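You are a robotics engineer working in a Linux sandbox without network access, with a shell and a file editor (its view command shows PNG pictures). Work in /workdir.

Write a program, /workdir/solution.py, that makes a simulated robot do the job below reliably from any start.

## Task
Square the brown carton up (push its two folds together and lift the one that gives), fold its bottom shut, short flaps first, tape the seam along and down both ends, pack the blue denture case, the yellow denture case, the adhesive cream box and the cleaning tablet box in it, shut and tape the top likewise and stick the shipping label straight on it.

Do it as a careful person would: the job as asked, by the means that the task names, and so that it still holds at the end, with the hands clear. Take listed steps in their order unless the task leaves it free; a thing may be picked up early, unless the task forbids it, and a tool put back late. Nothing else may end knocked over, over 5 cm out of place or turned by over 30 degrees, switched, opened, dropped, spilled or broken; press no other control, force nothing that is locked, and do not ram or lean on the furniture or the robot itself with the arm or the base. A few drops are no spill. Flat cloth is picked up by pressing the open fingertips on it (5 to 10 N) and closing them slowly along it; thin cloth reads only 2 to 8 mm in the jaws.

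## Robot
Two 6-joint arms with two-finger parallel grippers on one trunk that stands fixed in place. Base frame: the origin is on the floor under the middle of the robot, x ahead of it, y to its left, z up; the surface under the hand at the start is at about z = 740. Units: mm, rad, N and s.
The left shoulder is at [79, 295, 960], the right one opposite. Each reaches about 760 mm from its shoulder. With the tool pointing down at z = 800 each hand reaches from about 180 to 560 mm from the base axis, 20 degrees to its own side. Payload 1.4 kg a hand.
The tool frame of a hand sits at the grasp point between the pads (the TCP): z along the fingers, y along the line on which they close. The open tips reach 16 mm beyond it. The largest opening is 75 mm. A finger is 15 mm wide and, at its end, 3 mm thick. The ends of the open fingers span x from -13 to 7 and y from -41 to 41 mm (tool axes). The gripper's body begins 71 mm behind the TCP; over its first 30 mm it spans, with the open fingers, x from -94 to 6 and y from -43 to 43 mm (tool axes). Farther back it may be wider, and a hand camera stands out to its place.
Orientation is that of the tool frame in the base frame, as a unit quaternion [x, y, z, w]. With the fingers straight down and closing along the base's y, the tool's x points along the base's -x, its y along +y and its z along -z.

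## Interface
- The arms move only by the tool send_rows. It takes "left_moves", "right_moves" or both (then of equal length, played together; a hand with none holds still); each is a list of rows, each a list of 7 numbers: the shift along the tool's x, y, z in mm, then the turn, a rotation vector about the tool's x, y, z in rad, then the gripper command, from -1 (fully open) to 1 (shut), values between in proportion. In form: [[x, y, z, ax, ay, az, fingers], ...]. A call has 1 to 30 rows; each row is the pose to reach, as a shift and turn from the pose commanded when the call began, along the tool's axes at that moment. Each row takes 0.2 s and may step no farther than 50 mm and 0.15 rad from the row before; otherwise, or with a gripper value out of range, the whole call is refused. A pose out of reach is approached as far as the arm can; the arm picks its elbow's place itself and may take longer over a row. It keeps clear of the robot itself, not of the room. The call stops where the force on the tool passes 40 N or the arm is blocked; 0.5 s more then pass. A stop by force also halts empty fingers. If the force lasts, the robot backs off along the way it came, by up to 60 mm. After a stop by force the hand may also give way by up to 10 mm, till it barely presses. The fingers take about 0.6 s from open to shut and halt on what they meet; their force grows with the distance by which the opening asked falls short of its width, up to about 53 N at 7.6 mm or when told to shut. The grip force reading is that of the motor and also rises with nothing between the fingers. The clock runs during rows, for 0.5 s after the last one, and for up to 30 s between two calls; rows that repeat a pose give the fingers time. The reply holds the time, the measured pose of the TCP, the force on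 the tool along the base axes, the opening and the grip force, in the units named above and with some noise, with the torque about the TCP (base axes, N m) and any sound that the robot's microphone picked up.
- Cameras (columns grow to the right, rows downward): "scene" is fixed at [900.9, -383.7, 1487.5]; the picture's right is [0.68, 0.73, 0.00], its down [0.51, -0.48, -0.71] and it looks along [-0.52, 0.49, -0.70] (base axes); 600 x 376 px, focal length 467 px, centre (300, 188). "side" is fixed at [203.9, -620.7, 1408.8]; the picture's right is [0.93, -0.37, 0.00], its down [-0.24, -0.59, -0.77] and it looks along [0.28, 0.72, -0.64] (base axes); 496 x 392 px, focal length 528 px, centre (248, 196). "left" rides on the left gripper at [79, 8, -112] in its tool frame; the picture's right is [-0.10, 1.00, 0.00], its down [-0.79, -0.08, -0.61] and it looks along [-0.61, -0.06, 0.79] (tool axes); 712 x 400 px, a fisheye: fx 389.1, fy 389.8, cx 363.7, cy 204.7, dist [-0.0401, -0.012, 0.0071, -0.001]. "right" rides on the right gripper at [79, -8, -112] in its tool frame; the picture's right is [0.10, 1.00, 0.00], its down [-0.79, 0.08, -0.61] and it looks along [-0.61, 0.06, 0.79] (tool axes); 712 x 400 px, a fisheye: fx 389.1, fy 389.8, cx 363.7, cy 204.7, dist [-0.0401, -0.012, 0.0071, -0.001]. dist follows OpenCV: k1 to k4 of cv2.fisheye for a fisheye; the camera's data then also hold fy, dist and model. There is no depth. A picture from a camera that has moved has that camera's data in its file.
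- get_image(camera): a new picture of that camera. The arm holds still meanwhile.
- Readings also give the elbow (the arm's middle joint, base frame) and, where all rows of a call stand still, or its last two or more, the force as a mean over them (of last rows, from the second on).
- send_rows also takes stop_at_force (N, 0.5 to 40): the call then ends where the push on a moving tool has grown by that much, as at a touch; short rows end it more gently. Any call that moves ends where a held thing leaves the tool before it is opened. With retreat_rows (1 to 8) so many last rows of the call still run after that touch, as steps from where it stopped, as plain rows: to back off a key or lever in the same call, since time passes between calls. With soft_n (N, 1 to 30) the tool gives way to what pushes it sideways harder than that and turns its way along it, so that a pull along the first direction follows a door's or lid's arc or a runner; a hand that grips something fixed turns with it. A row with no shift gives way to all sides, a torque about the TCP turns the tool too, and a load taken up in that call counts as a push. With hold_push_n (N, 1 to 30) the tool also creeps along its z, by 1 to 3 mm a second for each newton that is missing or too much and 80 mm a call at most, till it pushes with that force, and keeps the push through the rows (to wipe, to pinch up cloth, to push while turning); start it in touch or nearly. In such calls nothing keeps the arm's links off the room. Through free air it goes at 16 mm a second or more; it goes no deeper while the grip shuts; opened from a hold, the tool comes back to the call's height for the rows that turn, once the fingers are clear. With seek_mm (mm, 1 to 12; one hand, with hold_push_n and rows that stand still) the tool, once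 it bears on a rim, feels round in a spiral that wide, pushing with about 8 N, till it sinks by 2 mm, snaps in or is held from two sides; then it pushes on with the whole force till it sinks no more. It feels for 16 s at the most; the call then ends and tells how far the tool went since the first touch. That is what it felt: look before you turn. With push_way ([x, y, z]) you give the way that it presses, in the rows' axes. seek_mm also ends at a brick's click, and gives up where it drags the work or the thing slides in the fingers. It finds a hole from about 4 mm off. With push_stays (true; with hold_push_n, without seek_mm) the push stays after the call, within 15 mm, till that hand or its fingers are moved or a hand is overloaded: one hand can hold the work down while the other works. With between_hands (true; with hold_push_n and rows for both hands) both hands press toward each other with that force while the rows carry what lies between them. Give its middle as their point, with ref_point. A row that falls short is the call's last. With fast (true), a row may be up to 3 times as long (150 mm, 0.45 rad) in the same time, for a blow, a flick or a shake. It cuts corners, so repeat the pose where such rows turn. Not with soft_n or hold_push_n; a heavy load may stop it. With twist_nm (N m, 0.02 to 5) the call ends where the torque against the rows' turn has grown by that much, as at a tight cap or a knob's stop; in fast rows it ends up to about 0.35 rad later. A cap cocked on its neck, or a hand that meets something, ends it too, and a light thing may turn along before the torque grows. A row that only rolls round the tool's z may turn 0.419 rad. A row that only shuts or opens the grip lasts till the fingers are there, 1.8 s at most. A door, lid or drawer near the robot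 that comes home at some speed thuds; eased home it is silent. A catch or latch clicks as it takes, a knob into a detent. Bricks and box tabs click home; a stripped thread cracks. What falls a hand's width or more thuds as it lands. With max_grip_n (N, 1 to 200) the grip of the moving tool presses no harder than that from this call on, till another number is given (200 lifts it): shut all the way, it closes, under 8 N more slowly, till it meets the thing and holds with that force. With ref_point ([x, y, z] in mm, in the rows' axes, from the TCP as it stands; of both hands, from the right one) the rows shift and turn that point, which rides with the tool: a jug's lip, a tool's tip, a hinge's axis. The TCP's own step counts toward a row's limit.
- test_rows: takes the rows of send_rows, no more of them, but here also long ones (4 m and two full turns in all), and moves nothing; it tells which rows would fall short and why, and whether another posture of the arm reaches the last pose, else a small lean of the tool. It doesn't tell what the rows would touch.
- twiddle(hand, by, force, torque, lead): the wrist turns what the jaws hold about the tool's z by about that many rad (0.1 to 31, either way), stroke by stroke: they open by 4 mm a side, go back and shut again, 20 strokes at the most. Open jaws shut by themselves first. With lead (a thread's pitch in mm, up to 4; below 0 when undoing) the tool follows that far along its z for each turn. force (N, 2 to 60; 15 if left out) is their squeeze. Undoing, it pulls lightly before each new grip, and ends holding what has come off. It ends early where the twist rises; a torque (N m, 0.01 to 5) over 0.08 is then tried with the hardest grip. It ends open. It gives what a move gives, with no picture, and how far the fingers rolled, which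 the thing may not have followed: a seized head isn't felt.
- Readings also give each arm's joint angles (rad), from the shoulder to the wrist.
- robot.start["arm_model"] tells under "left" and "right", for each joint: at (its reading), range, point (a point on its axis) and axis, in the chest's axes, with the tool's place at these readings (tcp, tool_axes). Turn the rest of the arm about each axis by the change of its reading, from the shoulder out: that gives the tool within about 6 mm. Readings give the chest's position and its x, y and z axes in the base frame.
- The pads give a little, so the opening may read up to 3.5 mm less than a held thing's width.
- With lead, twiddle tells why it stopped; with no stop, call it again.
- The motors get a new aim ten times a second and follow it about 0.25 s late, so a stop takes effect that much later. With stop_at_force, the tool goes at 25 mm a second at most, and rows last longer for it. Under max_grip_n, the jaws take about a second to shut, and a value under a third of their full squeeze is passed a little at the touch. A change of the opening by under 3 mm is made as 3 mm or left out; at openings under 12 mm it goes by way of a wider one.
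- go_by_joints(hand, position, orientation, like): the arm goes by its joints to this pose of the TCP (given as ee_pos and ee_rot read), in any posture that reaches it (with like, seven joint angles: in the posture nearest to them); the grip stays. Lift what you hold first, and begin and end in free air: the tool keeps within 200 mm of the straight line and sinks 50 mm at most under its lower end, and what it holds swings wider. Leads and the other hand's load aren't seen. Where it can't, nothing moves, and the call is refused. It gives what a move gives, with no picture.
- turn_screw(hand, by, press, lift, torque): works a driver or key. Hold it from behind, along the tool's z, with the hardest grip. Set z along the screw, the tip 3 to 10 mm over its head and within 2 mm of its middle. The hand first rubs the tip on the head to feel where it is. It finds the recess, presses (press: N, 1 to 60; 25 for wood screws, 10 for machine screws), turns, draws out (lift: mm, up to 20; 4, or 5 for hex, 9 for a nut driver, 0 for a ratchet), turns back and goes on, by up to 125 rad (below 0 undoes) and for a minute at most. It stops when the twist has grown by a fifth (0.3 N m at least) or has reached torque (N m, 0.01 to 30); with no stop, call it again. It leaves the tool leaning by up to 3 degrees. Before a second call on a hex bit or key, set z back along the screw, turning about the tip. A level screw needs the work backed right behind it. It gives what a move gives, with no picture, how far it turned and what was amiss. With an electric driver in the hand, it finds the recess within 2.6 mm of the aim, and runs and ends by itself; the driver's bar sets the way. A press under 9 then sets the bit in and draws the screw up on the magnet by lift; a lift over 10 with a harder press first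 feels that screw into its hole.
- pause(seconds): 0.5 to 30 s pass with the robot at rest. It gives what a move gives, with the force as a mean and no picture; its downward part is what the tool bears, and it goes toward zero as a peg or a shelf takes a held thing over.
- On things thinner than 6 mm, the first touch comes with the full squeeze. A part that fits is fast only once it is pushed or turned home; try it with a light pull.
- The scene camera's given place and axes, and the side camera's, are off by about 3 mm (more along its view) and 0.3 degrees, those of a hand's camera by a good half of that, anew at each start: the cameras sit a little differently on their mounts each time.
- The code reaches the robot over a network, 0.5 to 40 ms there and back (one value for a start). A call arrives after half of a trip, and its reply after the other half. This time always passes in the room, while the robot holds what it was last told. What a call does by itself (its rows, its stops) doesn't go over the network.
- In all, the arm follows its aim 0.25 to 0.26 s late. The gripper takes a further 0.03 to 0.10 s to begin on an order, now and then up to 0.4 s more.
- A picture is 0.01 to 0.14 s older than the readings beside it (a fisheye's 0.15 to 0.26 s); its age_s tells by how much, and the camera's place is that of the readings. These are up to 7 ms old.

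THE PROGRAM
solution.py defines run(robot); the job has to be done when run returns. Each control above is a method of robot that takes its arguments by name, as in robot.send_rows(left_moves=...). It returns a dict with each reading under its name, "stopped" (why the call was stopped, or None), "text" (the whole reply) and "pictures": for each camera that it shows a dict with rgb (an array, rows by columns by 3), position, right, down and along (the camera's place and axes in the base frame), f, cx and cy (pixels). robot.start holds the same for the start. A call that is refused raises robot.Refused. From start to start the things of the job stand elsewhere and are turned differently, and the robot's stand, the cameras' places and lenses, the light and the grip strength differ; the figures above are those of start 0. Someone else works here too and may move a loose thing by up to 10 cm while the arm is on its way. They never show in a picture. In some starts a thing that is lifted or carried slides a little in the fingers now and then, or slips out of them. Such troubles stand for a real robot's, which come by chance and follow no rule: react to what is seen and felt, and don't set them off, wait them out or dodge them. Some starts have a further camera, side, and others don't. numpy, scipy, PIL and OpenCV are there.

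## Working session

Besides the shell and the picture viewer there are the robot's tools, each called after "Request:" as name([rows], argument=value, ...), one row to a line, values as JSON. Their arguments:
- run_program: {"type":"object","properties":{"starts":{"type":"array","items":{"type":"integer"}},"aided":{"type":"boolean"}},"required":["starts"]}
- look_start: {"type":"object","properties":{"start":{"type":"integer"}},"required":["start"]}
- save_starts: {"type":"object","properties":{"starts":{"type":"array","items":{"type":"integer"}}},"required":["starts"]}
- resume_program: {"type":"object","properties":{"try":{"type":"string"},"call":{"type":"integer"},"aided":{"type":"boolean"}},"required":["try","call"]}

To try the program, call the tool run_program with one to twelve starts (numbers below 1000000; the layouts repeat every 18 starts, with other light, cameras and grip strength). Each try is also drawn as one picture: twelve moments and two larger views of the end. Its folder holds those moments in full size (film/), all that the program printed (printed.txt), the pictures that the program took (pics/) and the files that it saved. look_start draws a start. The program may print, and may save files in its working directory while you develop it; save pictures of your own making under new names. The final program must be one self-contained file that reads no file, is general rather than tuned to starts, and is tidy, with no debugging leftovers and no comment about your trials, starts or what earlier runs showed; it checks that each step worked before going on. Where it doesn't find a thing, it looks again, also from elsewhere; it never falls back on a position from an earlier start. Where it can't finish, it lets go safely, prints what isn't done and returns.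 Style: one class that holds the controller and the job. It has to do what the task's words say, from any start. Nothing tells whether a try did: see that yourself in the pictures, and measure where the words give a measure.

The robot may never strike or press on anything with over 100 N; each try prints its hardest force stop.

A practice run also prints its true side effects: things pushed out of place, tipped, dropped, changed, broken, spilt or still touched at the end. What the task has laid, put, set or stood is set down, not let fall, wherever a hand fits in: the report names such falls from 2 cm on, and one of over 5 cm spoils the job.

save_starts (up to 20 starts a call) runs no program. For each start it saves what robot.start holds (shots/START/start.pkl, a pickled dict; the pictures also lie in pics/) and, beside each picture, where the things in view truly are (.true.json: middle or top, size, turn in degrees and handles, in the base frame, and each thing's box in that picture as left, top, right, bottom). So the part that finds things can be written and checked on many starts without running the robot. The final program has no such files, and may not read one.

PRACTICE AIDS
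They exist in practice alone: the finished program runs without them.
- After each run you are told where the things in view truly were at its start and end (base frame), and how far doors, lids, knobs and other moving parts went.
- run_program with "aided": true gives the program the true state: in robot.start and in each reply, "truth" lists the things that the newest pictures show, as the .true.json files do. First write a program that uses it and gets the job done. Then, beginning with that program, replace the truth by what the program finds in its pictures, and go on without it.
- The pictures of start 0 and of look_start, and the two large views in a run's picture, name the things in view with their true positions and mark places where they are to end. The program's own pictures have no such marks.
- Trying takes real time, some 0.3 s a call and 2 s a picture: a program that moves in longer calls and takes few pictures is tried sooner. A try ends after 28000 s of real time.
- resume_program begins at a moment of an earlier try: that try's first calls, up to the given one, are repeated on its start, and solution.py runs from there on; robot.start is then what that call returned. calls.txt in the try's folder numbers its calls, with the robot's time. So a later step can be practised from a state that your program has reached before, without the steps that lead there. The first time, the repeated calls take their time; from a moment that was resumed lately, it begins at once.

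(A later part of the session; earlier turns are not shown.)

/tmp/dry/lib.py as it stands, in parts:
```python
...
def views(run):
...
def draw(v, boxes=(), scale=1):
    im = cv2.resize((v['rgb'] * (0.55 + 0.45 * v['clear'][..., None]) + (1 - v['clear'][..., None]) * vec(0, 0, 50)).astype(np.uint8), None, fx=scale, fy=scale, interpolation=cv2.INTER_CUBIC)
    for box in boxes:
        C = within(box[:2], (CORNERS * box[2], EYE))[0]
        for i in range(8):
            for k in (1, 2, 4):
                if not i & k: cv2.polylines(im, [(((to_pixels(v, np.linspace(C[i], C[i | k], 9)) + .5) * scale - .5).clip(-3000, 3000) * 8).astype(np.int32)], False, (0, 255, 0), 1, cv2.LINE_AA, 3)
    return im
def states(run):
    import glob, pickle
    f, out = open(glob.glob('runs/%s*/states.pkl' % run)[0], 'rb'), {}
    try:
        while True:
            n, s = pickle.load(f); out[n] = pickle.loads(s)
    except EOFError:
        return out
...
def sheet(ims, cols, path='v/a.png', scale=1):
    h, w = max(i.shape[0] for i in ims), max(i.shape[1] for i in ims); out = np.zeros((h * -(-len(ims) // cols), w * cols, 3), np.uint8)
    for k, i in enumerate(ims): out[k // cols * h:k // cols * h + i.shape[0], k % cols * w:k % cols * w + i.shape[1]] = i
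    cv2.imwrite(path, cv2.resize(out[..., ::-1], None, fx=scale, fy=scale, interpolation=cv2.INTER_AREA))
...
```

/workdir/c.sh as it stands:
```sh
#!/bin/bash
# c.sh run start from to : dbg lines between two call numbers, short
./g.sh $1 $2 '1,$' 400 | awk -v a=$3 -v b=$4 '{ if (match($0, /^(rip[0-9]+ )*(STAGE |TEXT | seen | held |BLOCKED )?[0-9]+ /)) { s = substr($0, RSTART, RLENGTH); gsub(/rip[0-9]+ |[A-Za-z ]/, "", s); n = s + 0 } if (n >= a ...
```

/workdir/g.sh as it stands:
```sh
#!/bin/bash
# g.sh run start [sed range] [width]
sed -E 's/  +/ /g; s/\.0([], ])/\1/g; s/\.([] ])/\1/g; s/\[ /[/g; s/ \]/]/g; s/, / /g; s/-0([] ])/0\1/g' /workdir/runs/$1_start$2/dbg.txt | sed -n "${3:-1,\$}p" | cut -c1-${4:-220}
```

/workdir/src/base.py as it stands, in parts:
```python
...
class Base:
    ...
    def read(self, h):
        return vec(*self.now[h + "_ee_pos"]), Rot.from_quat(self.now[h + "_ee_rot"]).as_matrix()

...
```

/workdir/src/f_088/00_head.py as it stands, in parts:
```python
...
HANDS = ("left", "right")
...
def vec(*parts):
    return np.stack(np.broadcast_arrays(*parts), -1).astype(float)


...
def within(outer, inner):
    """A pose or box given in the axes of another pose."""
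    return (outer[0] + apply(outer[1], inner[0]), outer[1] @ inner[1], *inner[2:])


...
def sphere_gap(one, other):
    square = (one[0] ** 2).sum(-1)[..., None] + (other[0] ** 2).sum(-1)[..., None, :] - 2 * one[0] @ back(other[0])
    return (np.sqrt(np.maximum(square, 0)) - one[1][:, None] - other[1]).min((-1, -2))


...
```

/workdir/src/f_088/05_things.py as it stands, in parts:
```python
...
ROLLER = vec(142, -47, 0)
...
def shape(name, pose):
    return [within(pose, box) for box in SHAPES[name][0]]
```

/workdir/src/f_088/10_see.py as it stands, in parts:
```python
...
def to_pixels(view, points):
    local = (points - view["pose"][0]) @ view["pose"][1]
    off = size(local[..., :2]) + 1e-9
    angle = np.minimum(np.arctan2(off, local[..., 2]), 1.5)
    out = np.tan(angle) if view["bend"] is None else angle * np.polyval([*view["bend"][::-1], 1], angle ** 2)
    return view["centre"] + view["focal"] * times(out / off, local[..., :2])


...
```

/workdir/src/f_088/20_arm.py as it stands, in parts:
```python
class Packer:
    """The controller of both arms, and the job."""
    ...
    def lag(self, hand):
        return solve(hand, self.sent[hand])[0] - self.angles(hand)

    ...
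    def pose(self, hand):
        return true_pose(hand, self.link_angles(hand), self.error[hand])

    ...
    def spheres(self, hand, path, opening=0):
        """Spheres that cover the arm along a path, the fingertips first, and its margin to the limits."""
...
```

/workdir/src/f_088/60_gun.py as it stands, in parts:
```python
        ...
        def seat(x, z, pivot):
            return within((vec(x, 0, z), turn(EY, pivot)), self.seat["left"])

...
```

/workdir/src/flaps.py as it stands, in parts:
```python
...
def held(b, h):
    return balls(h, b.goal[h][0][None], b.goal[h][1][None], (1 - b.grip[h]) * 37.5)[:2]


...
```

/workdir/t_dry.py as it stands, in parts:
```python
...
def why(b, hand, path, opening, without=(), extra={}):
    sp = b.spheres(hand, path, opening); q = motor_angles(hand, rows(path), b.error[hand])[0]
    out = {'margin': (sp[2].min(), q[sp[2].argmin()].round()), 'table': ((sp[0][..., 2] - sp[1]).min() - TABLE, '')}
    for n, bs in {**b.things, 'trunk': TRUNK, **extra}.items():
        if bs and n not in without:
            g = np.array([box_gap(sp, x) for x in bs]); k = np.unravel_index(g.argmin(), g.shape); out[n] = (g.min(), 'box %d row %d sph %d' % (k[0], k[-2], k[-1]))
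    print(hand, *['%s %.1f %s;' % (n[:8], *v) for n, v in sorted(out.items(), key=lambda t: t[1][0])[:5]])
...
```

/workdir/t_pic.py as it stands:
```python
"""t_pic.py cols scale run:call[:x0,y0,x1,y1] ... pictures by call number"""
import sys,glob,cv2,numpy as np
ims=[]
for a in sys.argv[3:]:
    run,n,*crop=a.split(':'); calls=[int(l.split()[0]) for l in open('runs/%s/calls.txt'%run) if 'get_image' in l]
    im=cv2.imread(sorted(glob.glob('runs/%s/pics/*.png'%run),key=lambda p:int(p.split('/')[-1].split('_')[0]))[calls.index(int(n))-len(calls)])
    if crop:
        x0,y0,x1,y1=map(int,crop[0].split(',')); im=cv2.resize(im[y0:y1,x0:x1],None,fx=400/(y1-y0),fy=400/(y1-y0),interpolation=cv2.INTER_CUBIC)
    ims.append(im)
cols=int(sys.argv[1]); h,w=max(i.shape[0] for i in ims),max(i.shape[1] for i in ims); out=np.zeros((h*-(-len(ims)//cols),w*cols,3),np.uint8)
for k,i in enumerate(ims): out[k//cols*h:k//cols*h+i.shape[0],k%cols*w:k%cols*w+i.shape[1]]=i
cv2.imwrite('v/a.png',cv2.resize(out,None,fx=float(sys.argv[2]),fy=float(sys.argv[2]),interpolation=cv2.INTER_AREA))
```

```bash
cd /workdir; ./c.sh 088 56 343 441 | cut -c1-150
```

```text
STAGE 343 521s tape
 held 348 [1 -2.7 0] q58 [2.6 0.1 4.4]
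 seen 352 carton q93 [345 43 857] 26 err [-1 2 2] [-1 0 1] shear -0.4 +1 flaps [90 90 90 86] [0 4 0 4]
353 tape bbf=86 [345 43 900] -154 t91 |l [-135 0 67] e [0 0 -3] 0 F [0 2 1]
356 tape bbf=86 [345 43 900] -154 t91 |l [-122 0 14] e [0 0 2] 0 F [0 -1 -1]
357 tape bbf=86 [345 43 900] -153 t91 |l [-113 -2 14] e [-2 -2 2] 1 F [0 1 0]
r 358 tape bbf=85 [345 43 900] -153 t91 |l [-111 -2 13] e [-1 -2 1] 1 F [4 3 2]
r 361 tape bbf=85 [345 43 900] -153 t91 |l [-111 2 39] e [-1 2 -3] 0 F [5 -2 -2]
362 tape bbf=86 [345 43 900] -153 t91 |l [-114 0 41] e [-3 0 -1] 1 F [1 -3 -3]
363 tape bbf=86 [345 43 900] -153 t91 |l [-113 1 44] e [5 1 -4] 1 F [0 0 0]
365 tape bbf=86 [345 43 900] -153 t91 |l [-113 1 72] e [-1 1 -1] 0 F [0 -2 -2]
367 tape bbf=86 [345 43 900] -153 t91 |l [-84 -4 75] e [2 -4 2] 1 F [0 1 0]
368 tape bbf=86 [345 43 900] -153 t91 |l [-83 -4 69] e [1 -4 5] 1 F [0 3 1]
r 369 tape [345 43 900] -153 t91 |l [-84 -2 64] e [0 -2 1] 1 F [0 3 -4]
r r 374 tape [345 43 900] -153 t91 |l [-41 0 64] e [-1 0 1] 0 F [1 0 -7]
r r r r r r r r 397 tape btf=8 [342 49 901] -154 |l [86 2 65] e [0 2 2] 1 F [0 0 -7]
398 tape btf=4 [339 54 901] -154 |l [76 4 67] e [-10 4 3] 3 F [0 0 -1]
 seen 406 carton q92 [338 56 858] 26 err [-1 1 1] [0 0 0] shear -0.4 +1 flaps [90 90 90 90] [0 8 0 0]
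407 tape btf=2 [338 56 901] -154 |l [97 3 69] e [0 3 -2] 1 F [0 -1 0]
409 tape btf=2 [338 56 901] -154 |l [122 1 64] e [1 1 0] 0 F [0 -1 -1]
410 tape btf=2 [338 56 901] -154 |l [124 -1 42] e [3 -1 2] 1 F [-1 -1 -1]
411 tape btf=2 [338 56 901] -154 |l [112 1 32] e [1 1 -6] 1 F [0 -1 -1]
r 412 tape btf=2 [338 56 901] -154 |l [109 0 38] e [-1 0 0] 1 F [-5 0 -1]
r 415 tape btf=2 [338 56 901] -154 |l [110 1 15] e [0 1 3] 2 F [-5 0 -2]
TEXT 419 heard: snap
422 tape btf=2 [338 56 901] -153 |l [113 0 12] e [1 0 0] 2 F [-4 0 0]
TAPED rr / rrr / rrrrrrrr / rr / S
 seen 441 carton q95 [331 68 858] 26 err [-2 3 1] [0 0 0] shear -0.4 +0 flaps [90 90 90 90] [0 13 -9 1]
STAGE 441 636s the carton doesn't turn over
pinch 26.5 [402 43.3 24.6 58.8 156.5 50.9 107.4] 5.4
 17.8 17.3 142.9 1.4 31.4
```

```bash
cd /workdir; sed -n 1,65p lib.py | grep -n "^def \|^S\b\|import"; cat > t.py <<'E'
from lib import *
St=states('088_start61')
for c in (385,402,407,430):
    for t in St[c]['was']['truth']:
        if 'gun' in t['name'] or 'tape' in t['name']: print(c,t)
print([t['name'] for t in St[402]['was']['truth']])
E
python3 t.py; python3 t_pic.py 2 1 088_start61:381 088_start61:383 088_start61:437 088_start61:438
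```

```text
2:import sys, subprocess, json
3:import fake
4:import solution as S
5:from solution import *
6:S.DBG = sys.stdout
7:def packer(s=5):
9:def views(run):
10:    import glob, pickle
19:def draw(v, boxes=(), scale=1):
27:def states(run):
28:    import glob, pickle
35:def truth(s):
36:    import glob
42:def flat_of(T):
45:def layout(s):
46:    import pickle
55:def shot(s):
56:    import pickle
58:def sheet(ims, cols, path='v/a.png', scale=1):
62:def rect(view, pose, u=(-300, 700), v=(-700, 500), mm=3, z=0):
385 {'name': 'red tape gun', 'centre': [268.0, -18.0, 1073.0], 'size': [307.0, 125.0, 58.0], 'yaw': 175.0, 'tilt': 86, 'foot_top_z': [910.0, 1235.0], 'handles': [[298.0, -12.0, 1163.0]]}
402 {'name': 'red tape gun', 'centre': [303.0, -6.0, 1063.0], 'size': [307.0, 125.0, 58.0], 'yaw': 138.0, 'tilt': 86, 'foot_top_z': [905.0, 1220.0], 'handles': [[324.0, -5.0, 1155.0]]}
407 {'name': 'red tape gun', 'centre': [350.0, 14.0, 1065.0], 'size': [307.0, 125.0, 58.0], 'yaw': 162.0, 'tilt': 85, 'foot_top_z': [904.0, 1226.0], 'handles': [[378.0, 16.0, 1156.0]]}
430 {'name': 'red tape gun', 'centre': [572.0, 99.0, 1055.0], 'size': [307.0, 125.0, 58.0], 'yaw': -163.0, 'tilt': 87, 'foot_top_z': [903.0, 1207.0], 'handles': [[648.0, 123.0, 1106.0]]}
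['brown carton', 'blue denture case', 'brown carton inside', 'yellow denture case', 'adhesive cream box', 'cleaning tablet box', 'shipping label', 'brown carton front bottom flap', 'brown carton left bottom flap', 'brown carton back bottom flap', 'red tape gun', 'brown carton right bottom flap', 'brown carton left wall', 'brown carton back wall', 'brown carton right wall', 'brown carton left top flap']
```

View /workdir/v/a.png

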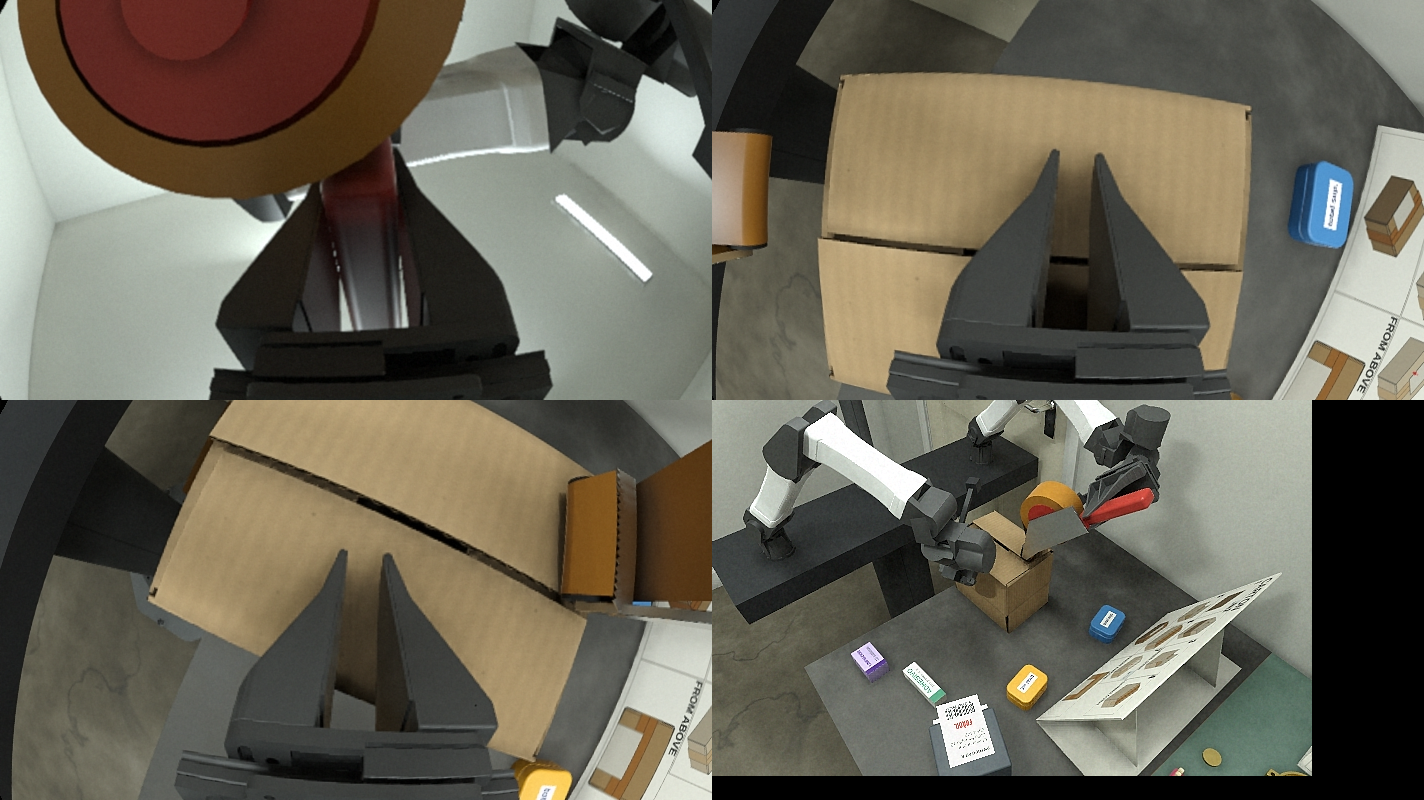

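```bash
cd /workdir; sed -n 7,34p lib.py; cat > t_ro.py <<'E'
from lib import *
import glob
for d in sorted(glob.glob('runs/08[78]_start*')):
    run=d[5:]; L=open(d+'/dbg.txt').read().split('\n'); cs=[int(l.split()[1]) for l in L if l.startswith('  held')]
    if not cs: continue
    St=states(run)
    for c in cs:
        out=[]
        for k in (c+4,c+11,c+20,c+25,c+36,c+46,c+62):
            s=St[k]; b=Packer.__new__(Packer); vars(b).update(s); b.now=s['was']; T={t['name']:t for t in b.now['truth']}
            if 'red tape gun' not in T or b.held['left']!='gun': out.append('-'); continue
            g=within(b.pose('left'),b.seat['left']); t=T['red tape gun']; e0=(vec(*t['centre'])-g[0])@g[1]; e1=(vec(*t['handles'][0])-g[0])@g[1]
            out.append('%3d/%3d'%(round(e0[2]),round(e0[2]+(e0[2]-e1[2])*142/(e0[0]-e1[0]))))
        print(run,c,*out, b.error['left'][3:6].round(1), b.error['left'][10].round(2))
E
python3 t_ro.py
```

```text
def packer(s=5):
    return Packer(fake.Fake(s))
def views(run):
    import glob, pickle
    f, out = open(glob.glob('runs/%s/views.pkl' % run)[0], 'rb'), []
    try:
        while True:
            v = pickle.load(f); v['rgb'] = cv2.imdecode(v.pop('png'), 1); v['clear'] = cv2.imdecode(v['clear'], 0)
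            v['planes'] = cv2.split(sharpened(v['rgb'])); out.append(v)
            v['T'] = {t['name'].replace('brown carton ', ''): t for t in v.pop('truth') or []}
    except EOFError:
        return out
def draw(v, boxes=(), scale=1):
    im = cv2.resize((v['rgb'] * (0.55 + 0.45 * v['clear'][..., None]) + (1 - v['clear'][..., None]) * vec(0, 0, 50)).astype(np.uint8), None, fx=scale, fy=scale, interpolation=cv2.INTER_CUBIC)
    for box in boxes:
        C = within(box[:2], (CORNERS * box[2], EYE))[0]
        for i in range(8):
            for k in (1, 2, 4):
                if not i & k: cv2.polylines(im, [(((to_pixels(v, np.linspace(C[i], C[i | k], 9)) + .5) * scale - .5).clip(-3000, 3000) * 8).astype(np.int32)], False, (0, 255, 0), 1, cv2.LINE_AA, 3)
    return im
def states(run):
    import glob, pickle
    f, out = open(glob.glob('runs/%s*/states.pkl' % run)[0], 'rb'), {}
    try:
        while True:
            n, s = pickle.load(f); out[n] = pickle.loads(s)
    except EOFError:
        return out
087_start36 408   8/  6   7/  6   7/  7   7/  7   6/  5   6/  6   6/  5 [ 1.7  2.1 -2.1] 0.91
087_start36 896   7/  7   7/  7   7/  7   7/  7   6/  7   6/  7   7/  9 [ 1.7  2.1 -2.1] 0.91
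087_start37 345   5/  5   4/  3   5/  4   5/  4   5/  5   5/  4   6/  5 [ 2.2 -0.1  1.6] 0.93
087_start37 834   5/  4   5/  5   5/  4   6/  5   5/  5   6/  6   4/  3 [ 2.2 -0.1  1.6] 0.93
087_start38 344   4/  4   4/  3   4/  4   4/  4   4/  3   2/  0   2/  2 [-1.8  1.1  1. ] 0.88
087_start38 788   4/  3   3/  3   3/  2   3/  1   2/  2   2/  1   1/  1 [-1.8  1.1  1. ] 0.88
087_start39 384   3/  3   3/  1   3/  2   4/  3   3/  3   3/  3   1/  0 [0.8 0.7 1.3] 0.92
087_start40 344   2/  1   1/  0   1/ -2   1/ -1   1/ -1  -1/ -2  -1/ -3 [ 0.2  2.3 -0.5] 0.76
087_start40 929   2/  1   2/  2   2/  2   2/  1   1/  0   0/ -1  -1/ -1 [ 0.2  2.3 -0.5] 0.76
087_start43 404  -3/ -3  -3/ -4  -3/ -3  -3/ -4  -1/  0  -1/ -1  -1/ -1 [-0.6 -1.1 -1.3] 0.86
087_start45 345   1/  2   1/  1   0/  0   0/  1  -1/  0  -1/  1  -2/ -2 [ 1.9 -0.  -1. ] 1.07
087_start46 344   6/  3   4/  2   5/  2   5/  4   5/  3   4/  1   6/  5 [ 1.3  1.  -2.1] 0.83
087_start46 819   5/  4   5/  3   5/  3   5/  3   5/  3   5/  5   5/  3 [ 1.3  1.  -2.1] 0.83
087_start49 340   3/  4   2/  2   2/  1   3/  2   3/  4   3/  4   4/  5 [-0.4 -2.6 -1.8] 1.0
088_start48 376   7/  6   6/  4   6/  4   6/  2   6/  4   5/  4   5/  5 [-0.1  1.6 -4.5] 0.98
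088_start48 1027   2/-12   2/ -9   1/-10   1/-12   0/-12   1/ -9   0/-11 [-0.1  1.6 -4.5] 0.98
088_start48 1156   7/  5   6/  5   6/  4   5/  3   5/  4   5/  3   4/  1 [-0.1  1.6 -4.5] 0.98
088_start51 346   1/ -9   1/ -8   0/-11  -1/-11  -1/ -8  -2/ -9  -2/ -9 [6.1 1.3 0.2] 1.01
088_start51 479   2/ -7   1/ -8   2/ -8   1/ -8   0/-10  -2/-12  -1/-11 [6.1 1.3 0.2] 1.01
088_start51 922   2/  2   1/  0   1/  0   1/  1   0/  1   0/ -1   1/  2 [6.1 1.3 0.2] 1.01
088_start56 348   1/ -1   1/  0   1/ -1   1/ -2   0/ -3   0/ -3  -1/ -3 [-1.5  1.2  0.9] 0.89
088_start56 791   1/ -1   1/ -1   1/ -1   0/ -1   0/ -1   0/  0  -1/ -2 [-1.5  1.2  0.9] 0.89
088_start57 346   4/  3   4/  6   4/  4   4/  5   4/  5   3/  4   4/  6 [0.9 0.8 1.2] 0.98
088_start57 818   3/  3   3/  3   3/  2   4/  3   3/  4   3/  3   2/  1 [0.9 0.8 1.2] 0.98
088_start61 381   1/  9   2/ 11   1/ 10   2/ 10   2/ 12   3/ 13   3/ 12 [-0.8 -1.1 -1.2] 0.93
088_start63 348   1/  0   1/  1   1/  1   1/  1   0/  0  -1/ -1  -1/  1 [ 2.1  0.  -0.8] 1.07
088_start63 942   1/  1   0/ -1   0/  0   0/  1   0/  0  -1/ -2  -1/  0 [ 2.1  0.  -0.8] 1.07
088_start67 349  -1/ -8  -1/ -9  -1/ -9  -1/ -8   0/ -7   0/ -8   1/ -6 [-0.4 -2.5 -1.6] 0.86
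088_start67 485   2/  2   1/  1   1/  0   2/  0   2/  2   3/  2   2/  1 [-0.4 -2.5 -1.6] 0.86
088_start67 1115   2/  3   2/  3   2/  2   2/  4   2/  2   3/  4   3/  4 [-0.4 -2.5 -1.6] 0.86
088_start71 346   4/  4   4/  3   4/  2   4/  4   4/  3   3/  2   4/  3 [1.5 0.3 1.4] 0.98
088_start71 822   4/  3   3/  0   3/  1   3/  2   4/  4   3/  3   4/  4 [1.5 0.3 1.4] 0.98
088_start71 950   4/  4   3/  2   4/  3   4/  4   4/  4   3/  2   4/  5 [1.5 0.3 1.4] 0.98
```

```bash
cd /workdir; grep -H "  held" runs/088_start*/dbg.txt | sed -E 's/runs.088_//; s/.dbg.txt://; s/  +/ /g'; cat > t.py <<'E'
from lib import *
ims=[]
for run,c in (('088_start61',381),('088_start51',346),('088_start48',1027),('088_start56',348)):
    St=states(run); V=[v for v in views(run) if c<=v['call']<=c+4]; s=St[c+4]; b=Packer.__new__(Packer); vars(b).update(s); b.now=s['was']
    g=within(b.pose('left'),b.seat['left']); boxes=shape('gun',g)+[within(g,(ROLLER,EYE,vec(12,12,24)))]
    for v in V[1:]+V[:1]*(len(V)<4):
        p=to_pixels(v,within(g,(vec(40,0,0),EYE))[0]); im=draw(v,boxes,2)
        if v['camera'] in HANDS: im=cv2.resize(im[:,:800],(360,360))
        else: x,y=np.int32(p*2).clip(180); im=im[y-180:y+180,x-180:x+180]
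        ims.append(im)
sheet(ims,3)
E
python3 t.py
```

```text
start48 held 376 [ 3. -2.9 0.2] q62 [ 5.1 -5.2 6.5]
start48 held 1027 [ 3.5 1.1 -0.7] q72 [ 2. -1. 5.]
start48 held 1156 [ 1.7 -3.4 0. ] q60 [ 3.7 -5.5 4.4]
start51 held 346 [ 2.1 1.5 -2. ] q62 [ 2.3 -0.3 3.8]
start51 held 479 [ 3.5 1. -1.1] q58 [ 2. -1.9 4. ]
start51 held 922 [ 6.1 -1.6 -0.4] q58 [-0. -2.1 1.4]
start56 held 348 [ 1. -2.7 0. ] q58 [2.6 0.1 4.4]
start56 held 791 [ 0.4 -3. -0.5] q57 [2. 0.2 4.4]
start57 held 346 [ 0.4 -0.2 0. ] q56 [ 2.9 -2.5 2.4]
start57 held 818 [-1.1 0.1 0. ] q56 [ 3.1 -2.3 0.4]
start61 held 381 [-2.3 -4.5 0. ] q57 [3.3 0.1 0.2]
start63 held 348 [ 1. -3. -0.5] q58 [2.8 0.4 2.6]
start63 held 942 [ 1.2 -0.8 0. ] q59 [3.2 0.4 4.9]
start67 held 349 [ 2.3 3.4 -0.2] q55 [0.7 1.1 3.5]
start67 held 485 [ 5.5 -0. -0.7] q53 [ 4.4 -0.6 8.8]
start67 held 1115 [4.9 0.8 0.4] q50 [ 3.3 -0.7 8.3]
start71 held 346 [ 0.8 -2.4 -0.7] q62 [ 3.5 -3.7 3. ]
start71 held 822 [-1.6 -1.7 0. ] q61 [ 2.7 -3.2 1.5]
start71 held 950 [-0.3 -2.5 0. ] q60 [ 3.3 -3.6 2.6]
```

View /workdir/v/a.png

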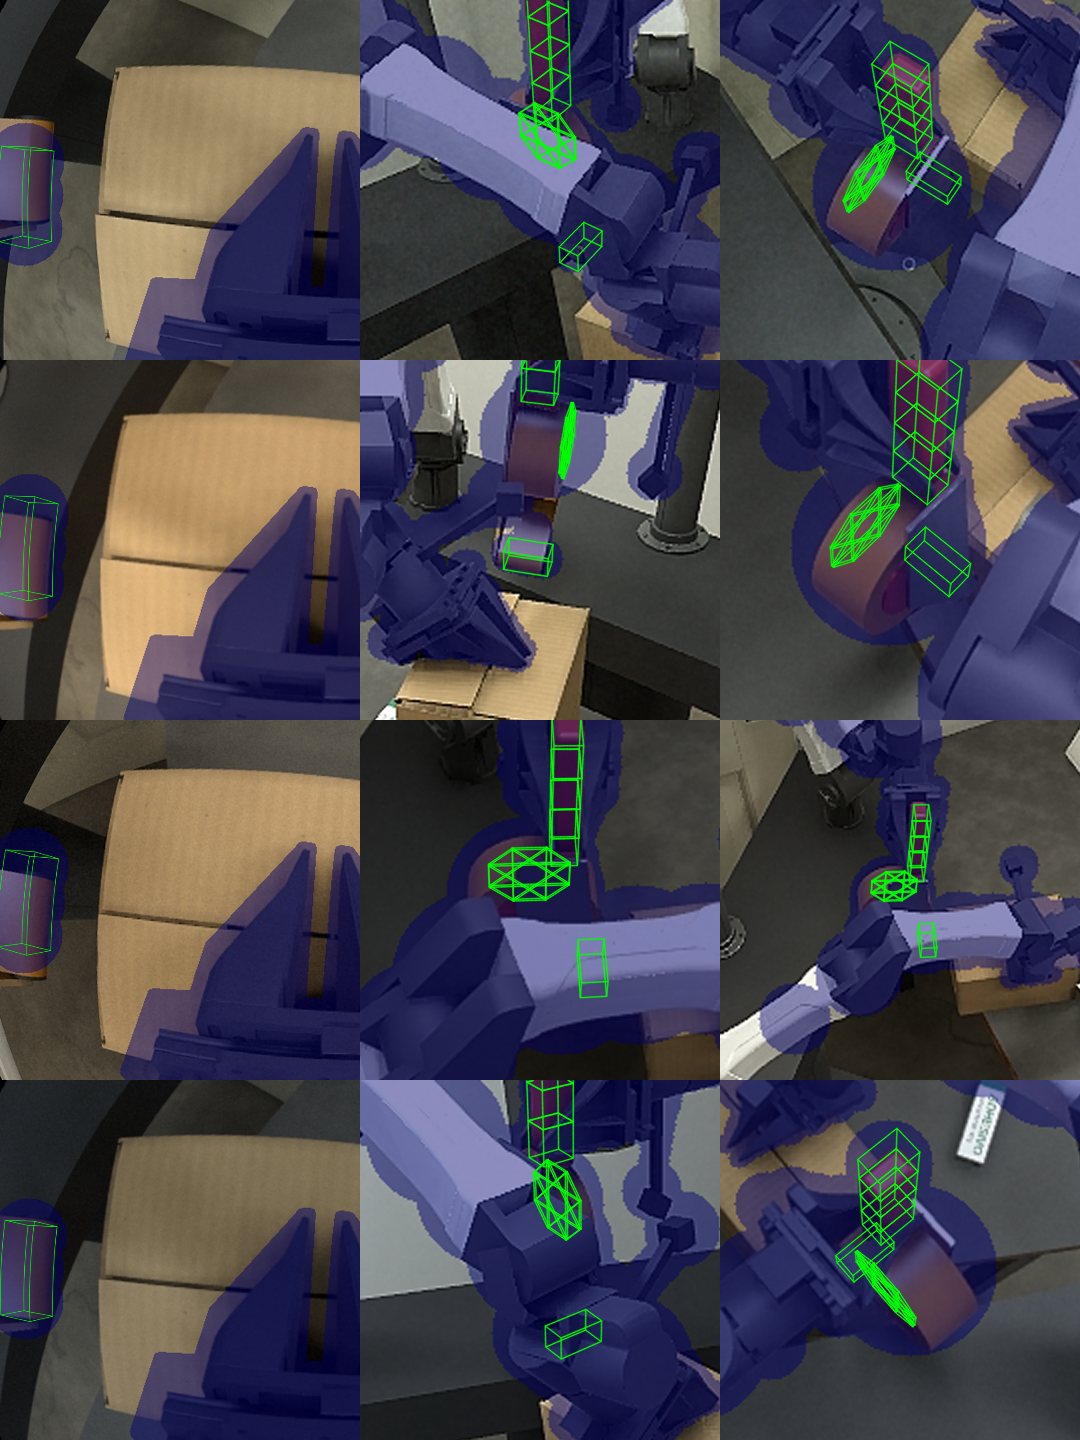

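```bash
cd /workdir; ./c.sh 088 71 840 895 | cut -c1-130; ./c.sh 088 71 1000 1040 | cut -c1-130 | head -20; ./c.sh 088 48 1075 1098 | cut -c1-130
```

```text
841 tape btf=85 [-1 -69 -1] |l [-86 3 67] e [0 3 -6] 1 F [-1 1 1]
842 tape btf=85 [-1 -69 -1] |l [-82 -6 70] e [2 -6 6] 1 F [-1 2 0]
r 843 tape [-1 -69 -1] |l [-87 0 62] e [-3 0 -1] 1 F [0 2 -4]
r r 848 tape [-1 -69 -1] |l [-41 3 61] e [-1 3 -2] 1 F [0 0 -5]
r r r r 871 tape [-6 -80 -1] |l [88 0 64] e [2 0 1] 1 F [0 0 -5]
872 tape [-6 -80 -1] |l [81 2 69] e [-5 2 5] 2 F [0 0 -1]
 seen 880 carton q90 [413 -81 789] 12 err [1 -1 2] [0 0 0] shear 0.4 +0 flaps [90 90 90 90] [0 0 0 -1]
882 tape [0 -70 -1] |l [95 -1 69] e [-2 -1 -2] 0 F [0 0 0]
884 tape [0 -70 -1] |l [112 4 67] e [-9 4 3] 1 F [0 1 -1]
TEXT 885 heard: snap rip
885 tape [0 -71 -1] |l [115 3 46] e [-6 3 6] 1 F [0 0 -2]
886 tape [0 -71 -1] |l [116 2 47] e [5 2 9] 1 F [-1 0 -4]
887 tape [0 -71 -1] |l [114 1 48] e [4 1 10] 1 F [-6 0 -3]
BLOCKED 889 25.5
889 tape [0 -71 -1] |l [115 -1 46] e [5 -1 26] 2 F [-6 -1 -8]
BLOCKED 891 25.7
891 tape [0 -71 -1] |l [108 -1 45] e [-1 -1 30] 3 F [-4 -2 -11]
TAPED rr / rrr / rrrr / S r / 
TEXT 894 heard: snap
1000 tape [-1 -69 -1] |l [83 1 70] e [-3 1 6] 1 F [0 0 -1]
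 seen 1008 carton q89 [413 -81 789] 12 err [2 -2 2] [0 0 0] shear 0.4 +0 flaps [90 90 90 90] [0 -5 0 -2]
1009 tape [-1 -70 -1] |l [98 0 72] e [1 0 1] 1 F [0 0 0]
1011 tape [-1 -70 -1] |l [111 3 68] e [-10 3 4] 1 F [0 1 0]
r 1012 tape [-1 -70 -1] |l [118 5 47] e [-3 5 7] 1 F [-1 0 -2]
1013 tape [-1 -70 -1] |l [116 1 48] e [5 1 10] 1 F [-1 0 -2]
1014 tape [-1 -70 -1] |l [114 -1 47] e [4 -1 9] 1 F [-6 -1 -3]
BLOCKED 1016 26.6
1016 tape [-1 -70 -1] |l [115 0 48] e [5 0 27] 2 F [-7 -2 -9]
BLOCKED 1018 25.9
1018 tape [-1 -70 -1] |l [108 -2 46] e [0 -2 31] 3 F [-5 -2 -12]
TAPED rr / rrrr / rrrrrrrr / r / 
TEXT 1021 heard: snap
 seen 1037 carton q93 [413 -81 789] 12 err [1 -1 2] [0 0 0] shear 0.4 +0 flaps [90 90 90 90] [-12 1 -11 0]
STAGE 1037 1547s label
label [22 37.8 -0.5 -0.5] 14.9
 seen 1040 label q91 [2.4 1.8 0.7]
 label [-1.3 -1.8 7] -0.7 {'size': [76 114 0] 'tilt': 0 'foot_top_z': [815 829]}
r r r r r r 1076 tape [4 -70 -1] |l [88 -1 65] e [2 -1 2] 1 F [0 0 -6]
1077 tape [4 -70 -1] |l [79 0 69] e [-7 0 5] 2 F [0 -1 0]
 seen 1085 carton q71 [403 136 789] 24 err [-3 -2 2] [0 0 0] shear 0.5 -3 flaps [90 90 90 90] [-5 0 0 3]
1086 tape [3 -71 -1] |l [95 -2 70] e [-2 -2 -1] 0 F [0 0 0]
1088 tape [3 -71 -1] |l [122 0 63] e [1 0 -1] 1 F [1 0 2]
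1089 tape [3 -71 -1] |l [119 -1 40] e [-2 -1 0] 1 F [0 0 0]
r 1090 tape [3 -71 -1] |l [118 -1 41] e [7 -1 3] 1 F [-1 0 -1]
1091 tape [3 -71 -1] |l [115 0 40] e [5 0 2] 1 F [-4 0 2]
BLOCKED 1094 28.6
1094 tape [3 -71 -1] |l [115 0 38] e [5 0 26] 1 F [-5 0 -6]
BLOCKED 1095 28.8
1095 tape [3 -71 -1] |l [115 -2 38] e [6 -2 28] 2 F [-6 0 -9]
TAPED / / rrrrrr / r / 
TEXT 1098 heard: snap
```

```bash
cd /workdir; cat >> lib.py <<'E'
def at(St, c):
    s = St[c]; b = Packer.__new__(Packer); vars(b).update(s); b.now = s['was']; return b
E
cat > t.py <<'E'
from t_dry import *
for run,cs in (('088_start71',(882,884,885,887,889,891)),('088_start48',(1089,1091,1094))):
    St=states(run)
    for c in cs:
        b=at(St,c); print(c,b.lag('left'), b.now['left_contact_force'], b.now['left_torque'],end=' '); why(b,'left',b.pose('left'),20); print('      other',sphere_gap(b.spheres('left',b.pose('left'),20),b.spheres('right',b.pose('right'),14)))
E
python3 t.py; python3 t_pic.py 3 0.8 088_start71:878 088_start71:879 088_start71:880 088_start48:1083 088_start48:1084 088_start48:1085
```

```text
882 [ 0.1 -0.8 -1.2 -1.5 -0.3  2.8] [-13.1, 5.4, -4.2] [0.0, -0.39, 0.03] left carton 3.3 box 4 row 0 sph 57; margin 8.6 [ 17.  68.  43. -23.  28.  49.]; trunk 77.2 box 2 row 0 sph 62; lever 98.1 box 0 row 0 sph 62; table 106.5 ;
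      other [55.7]
884 [-0.4  0.1 -3.2  0.5 -0.6  2.4] [3.8, -1.4, -4.5] [0.03, -0.28, 0.03] left margin 0.3 [ 16.  81.  19. -14.  27.  54.]; carton 9.1 box 4 row 0 sph 56; trunk 88.0 box 2 row 0 sph 62; lever 99.5 box 0 row 0 sph 62; table 105.2 ;
      other [73.9]
885 [-0.2 -2.3  2.2 -2.2 -0.7  1.6] [-2.4, 0.0, -3.5] [0.04, -0.26, 0.01] left margin 0.1 [ 15.  85.  17. -16.  27.  54.]; carton 4.2 box 0 row 0 sph 58; table 83.7 ; trunk 84.3 box 0 row 0 sph 62; leaflet 92.9 box 0 row 0 sph 28;
      other [75.3]
887 [ 2.   0.3 -3.3  3.9 -3.5  5.8] [-2.1, 3.4, -0.7] [0.22, -0.92, -0.07] left margin 0.3 [ 16.  84.  19. -16.  28.  54.]; carton 3.5 box 0 row 0 sph 58; table 85.8 ; trunk 87.1 box 0 row 0 sph 62; leaflet 94.6 box 0 row 0 sph 28;
      other [74.8]
889 [ 2.4  2.8 -0.7  4.  -3.7  0.6] [-0.6, 4.6, 5.0] [0.32, -0.05, -0.39] left margin 0.3 [ 15.  85.  19. -19.  28.  56.]; carton 3.9 box 0 row 0 sph 58; table 83.8 ; trunk 84.6 box 0 row 0 sph 62; leaflet 88.9 box 0 row 0 sph 28;
      other [77.2]
891 [ 2.2  2.1  1.   1.7 -2.8 -2.6] [13.8, 0.3, 5.5] [0.39, 0.59, -0.38] left carton -3.1 box 0 row 0 sph 58; margin 8.5 [ 17.  71.  43. -28.  29.  50.]; trunk 80.6 box 2 row 0 sph 62; table 82.8 ; lever 97.4 box 0 row 0 sph 62;
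      other [64.5]
1089 [-0.3 -0.9 -0.7 -1.  -0.2  3.2] [-7.1, -2.4, -1.1] [0.1, -0.16, 0.03] left label 1.6 box 0 row 0 sph 56; carton 6.6 box 0 row 0 sph 56; margin 9.5 [-11.  59.  69. -39.  11.  59.]; trunk 68.1 box 2 row 0 sph 62; table 77.6 ;
      other [84.7]
1091 [ 0.9 -1.6  1.4  1.1 -4.   8.6] [10.5, 3.8, -5.3] [0.34, -0.72, -0.19] left label 1.9 box 0 row 0 sph 56; carton 2.7 box 0 row 0 sph 58; margin 10.1 [-11.  56.  74. -39.  12.  56.]; trunk 64.9 box 2 row 0 sph 62; table 77.9 ;
      other [79.3]
1094 [ 1.1  3.4  1.5  0.6 -4.3  1.8] [3.5, 2.8, 7.3] [-0.08, 0.08, -0.24] left label 0.2 box 0 row 0 sph 56; carton 2.7 box 0 row 0 sph 58; margin 10.2 [-11.  57.  75. -44.  12.  59.]; trunk 65.4 box 2 row 0 sph 62; table 75.9 ;
      other [81.1]
```

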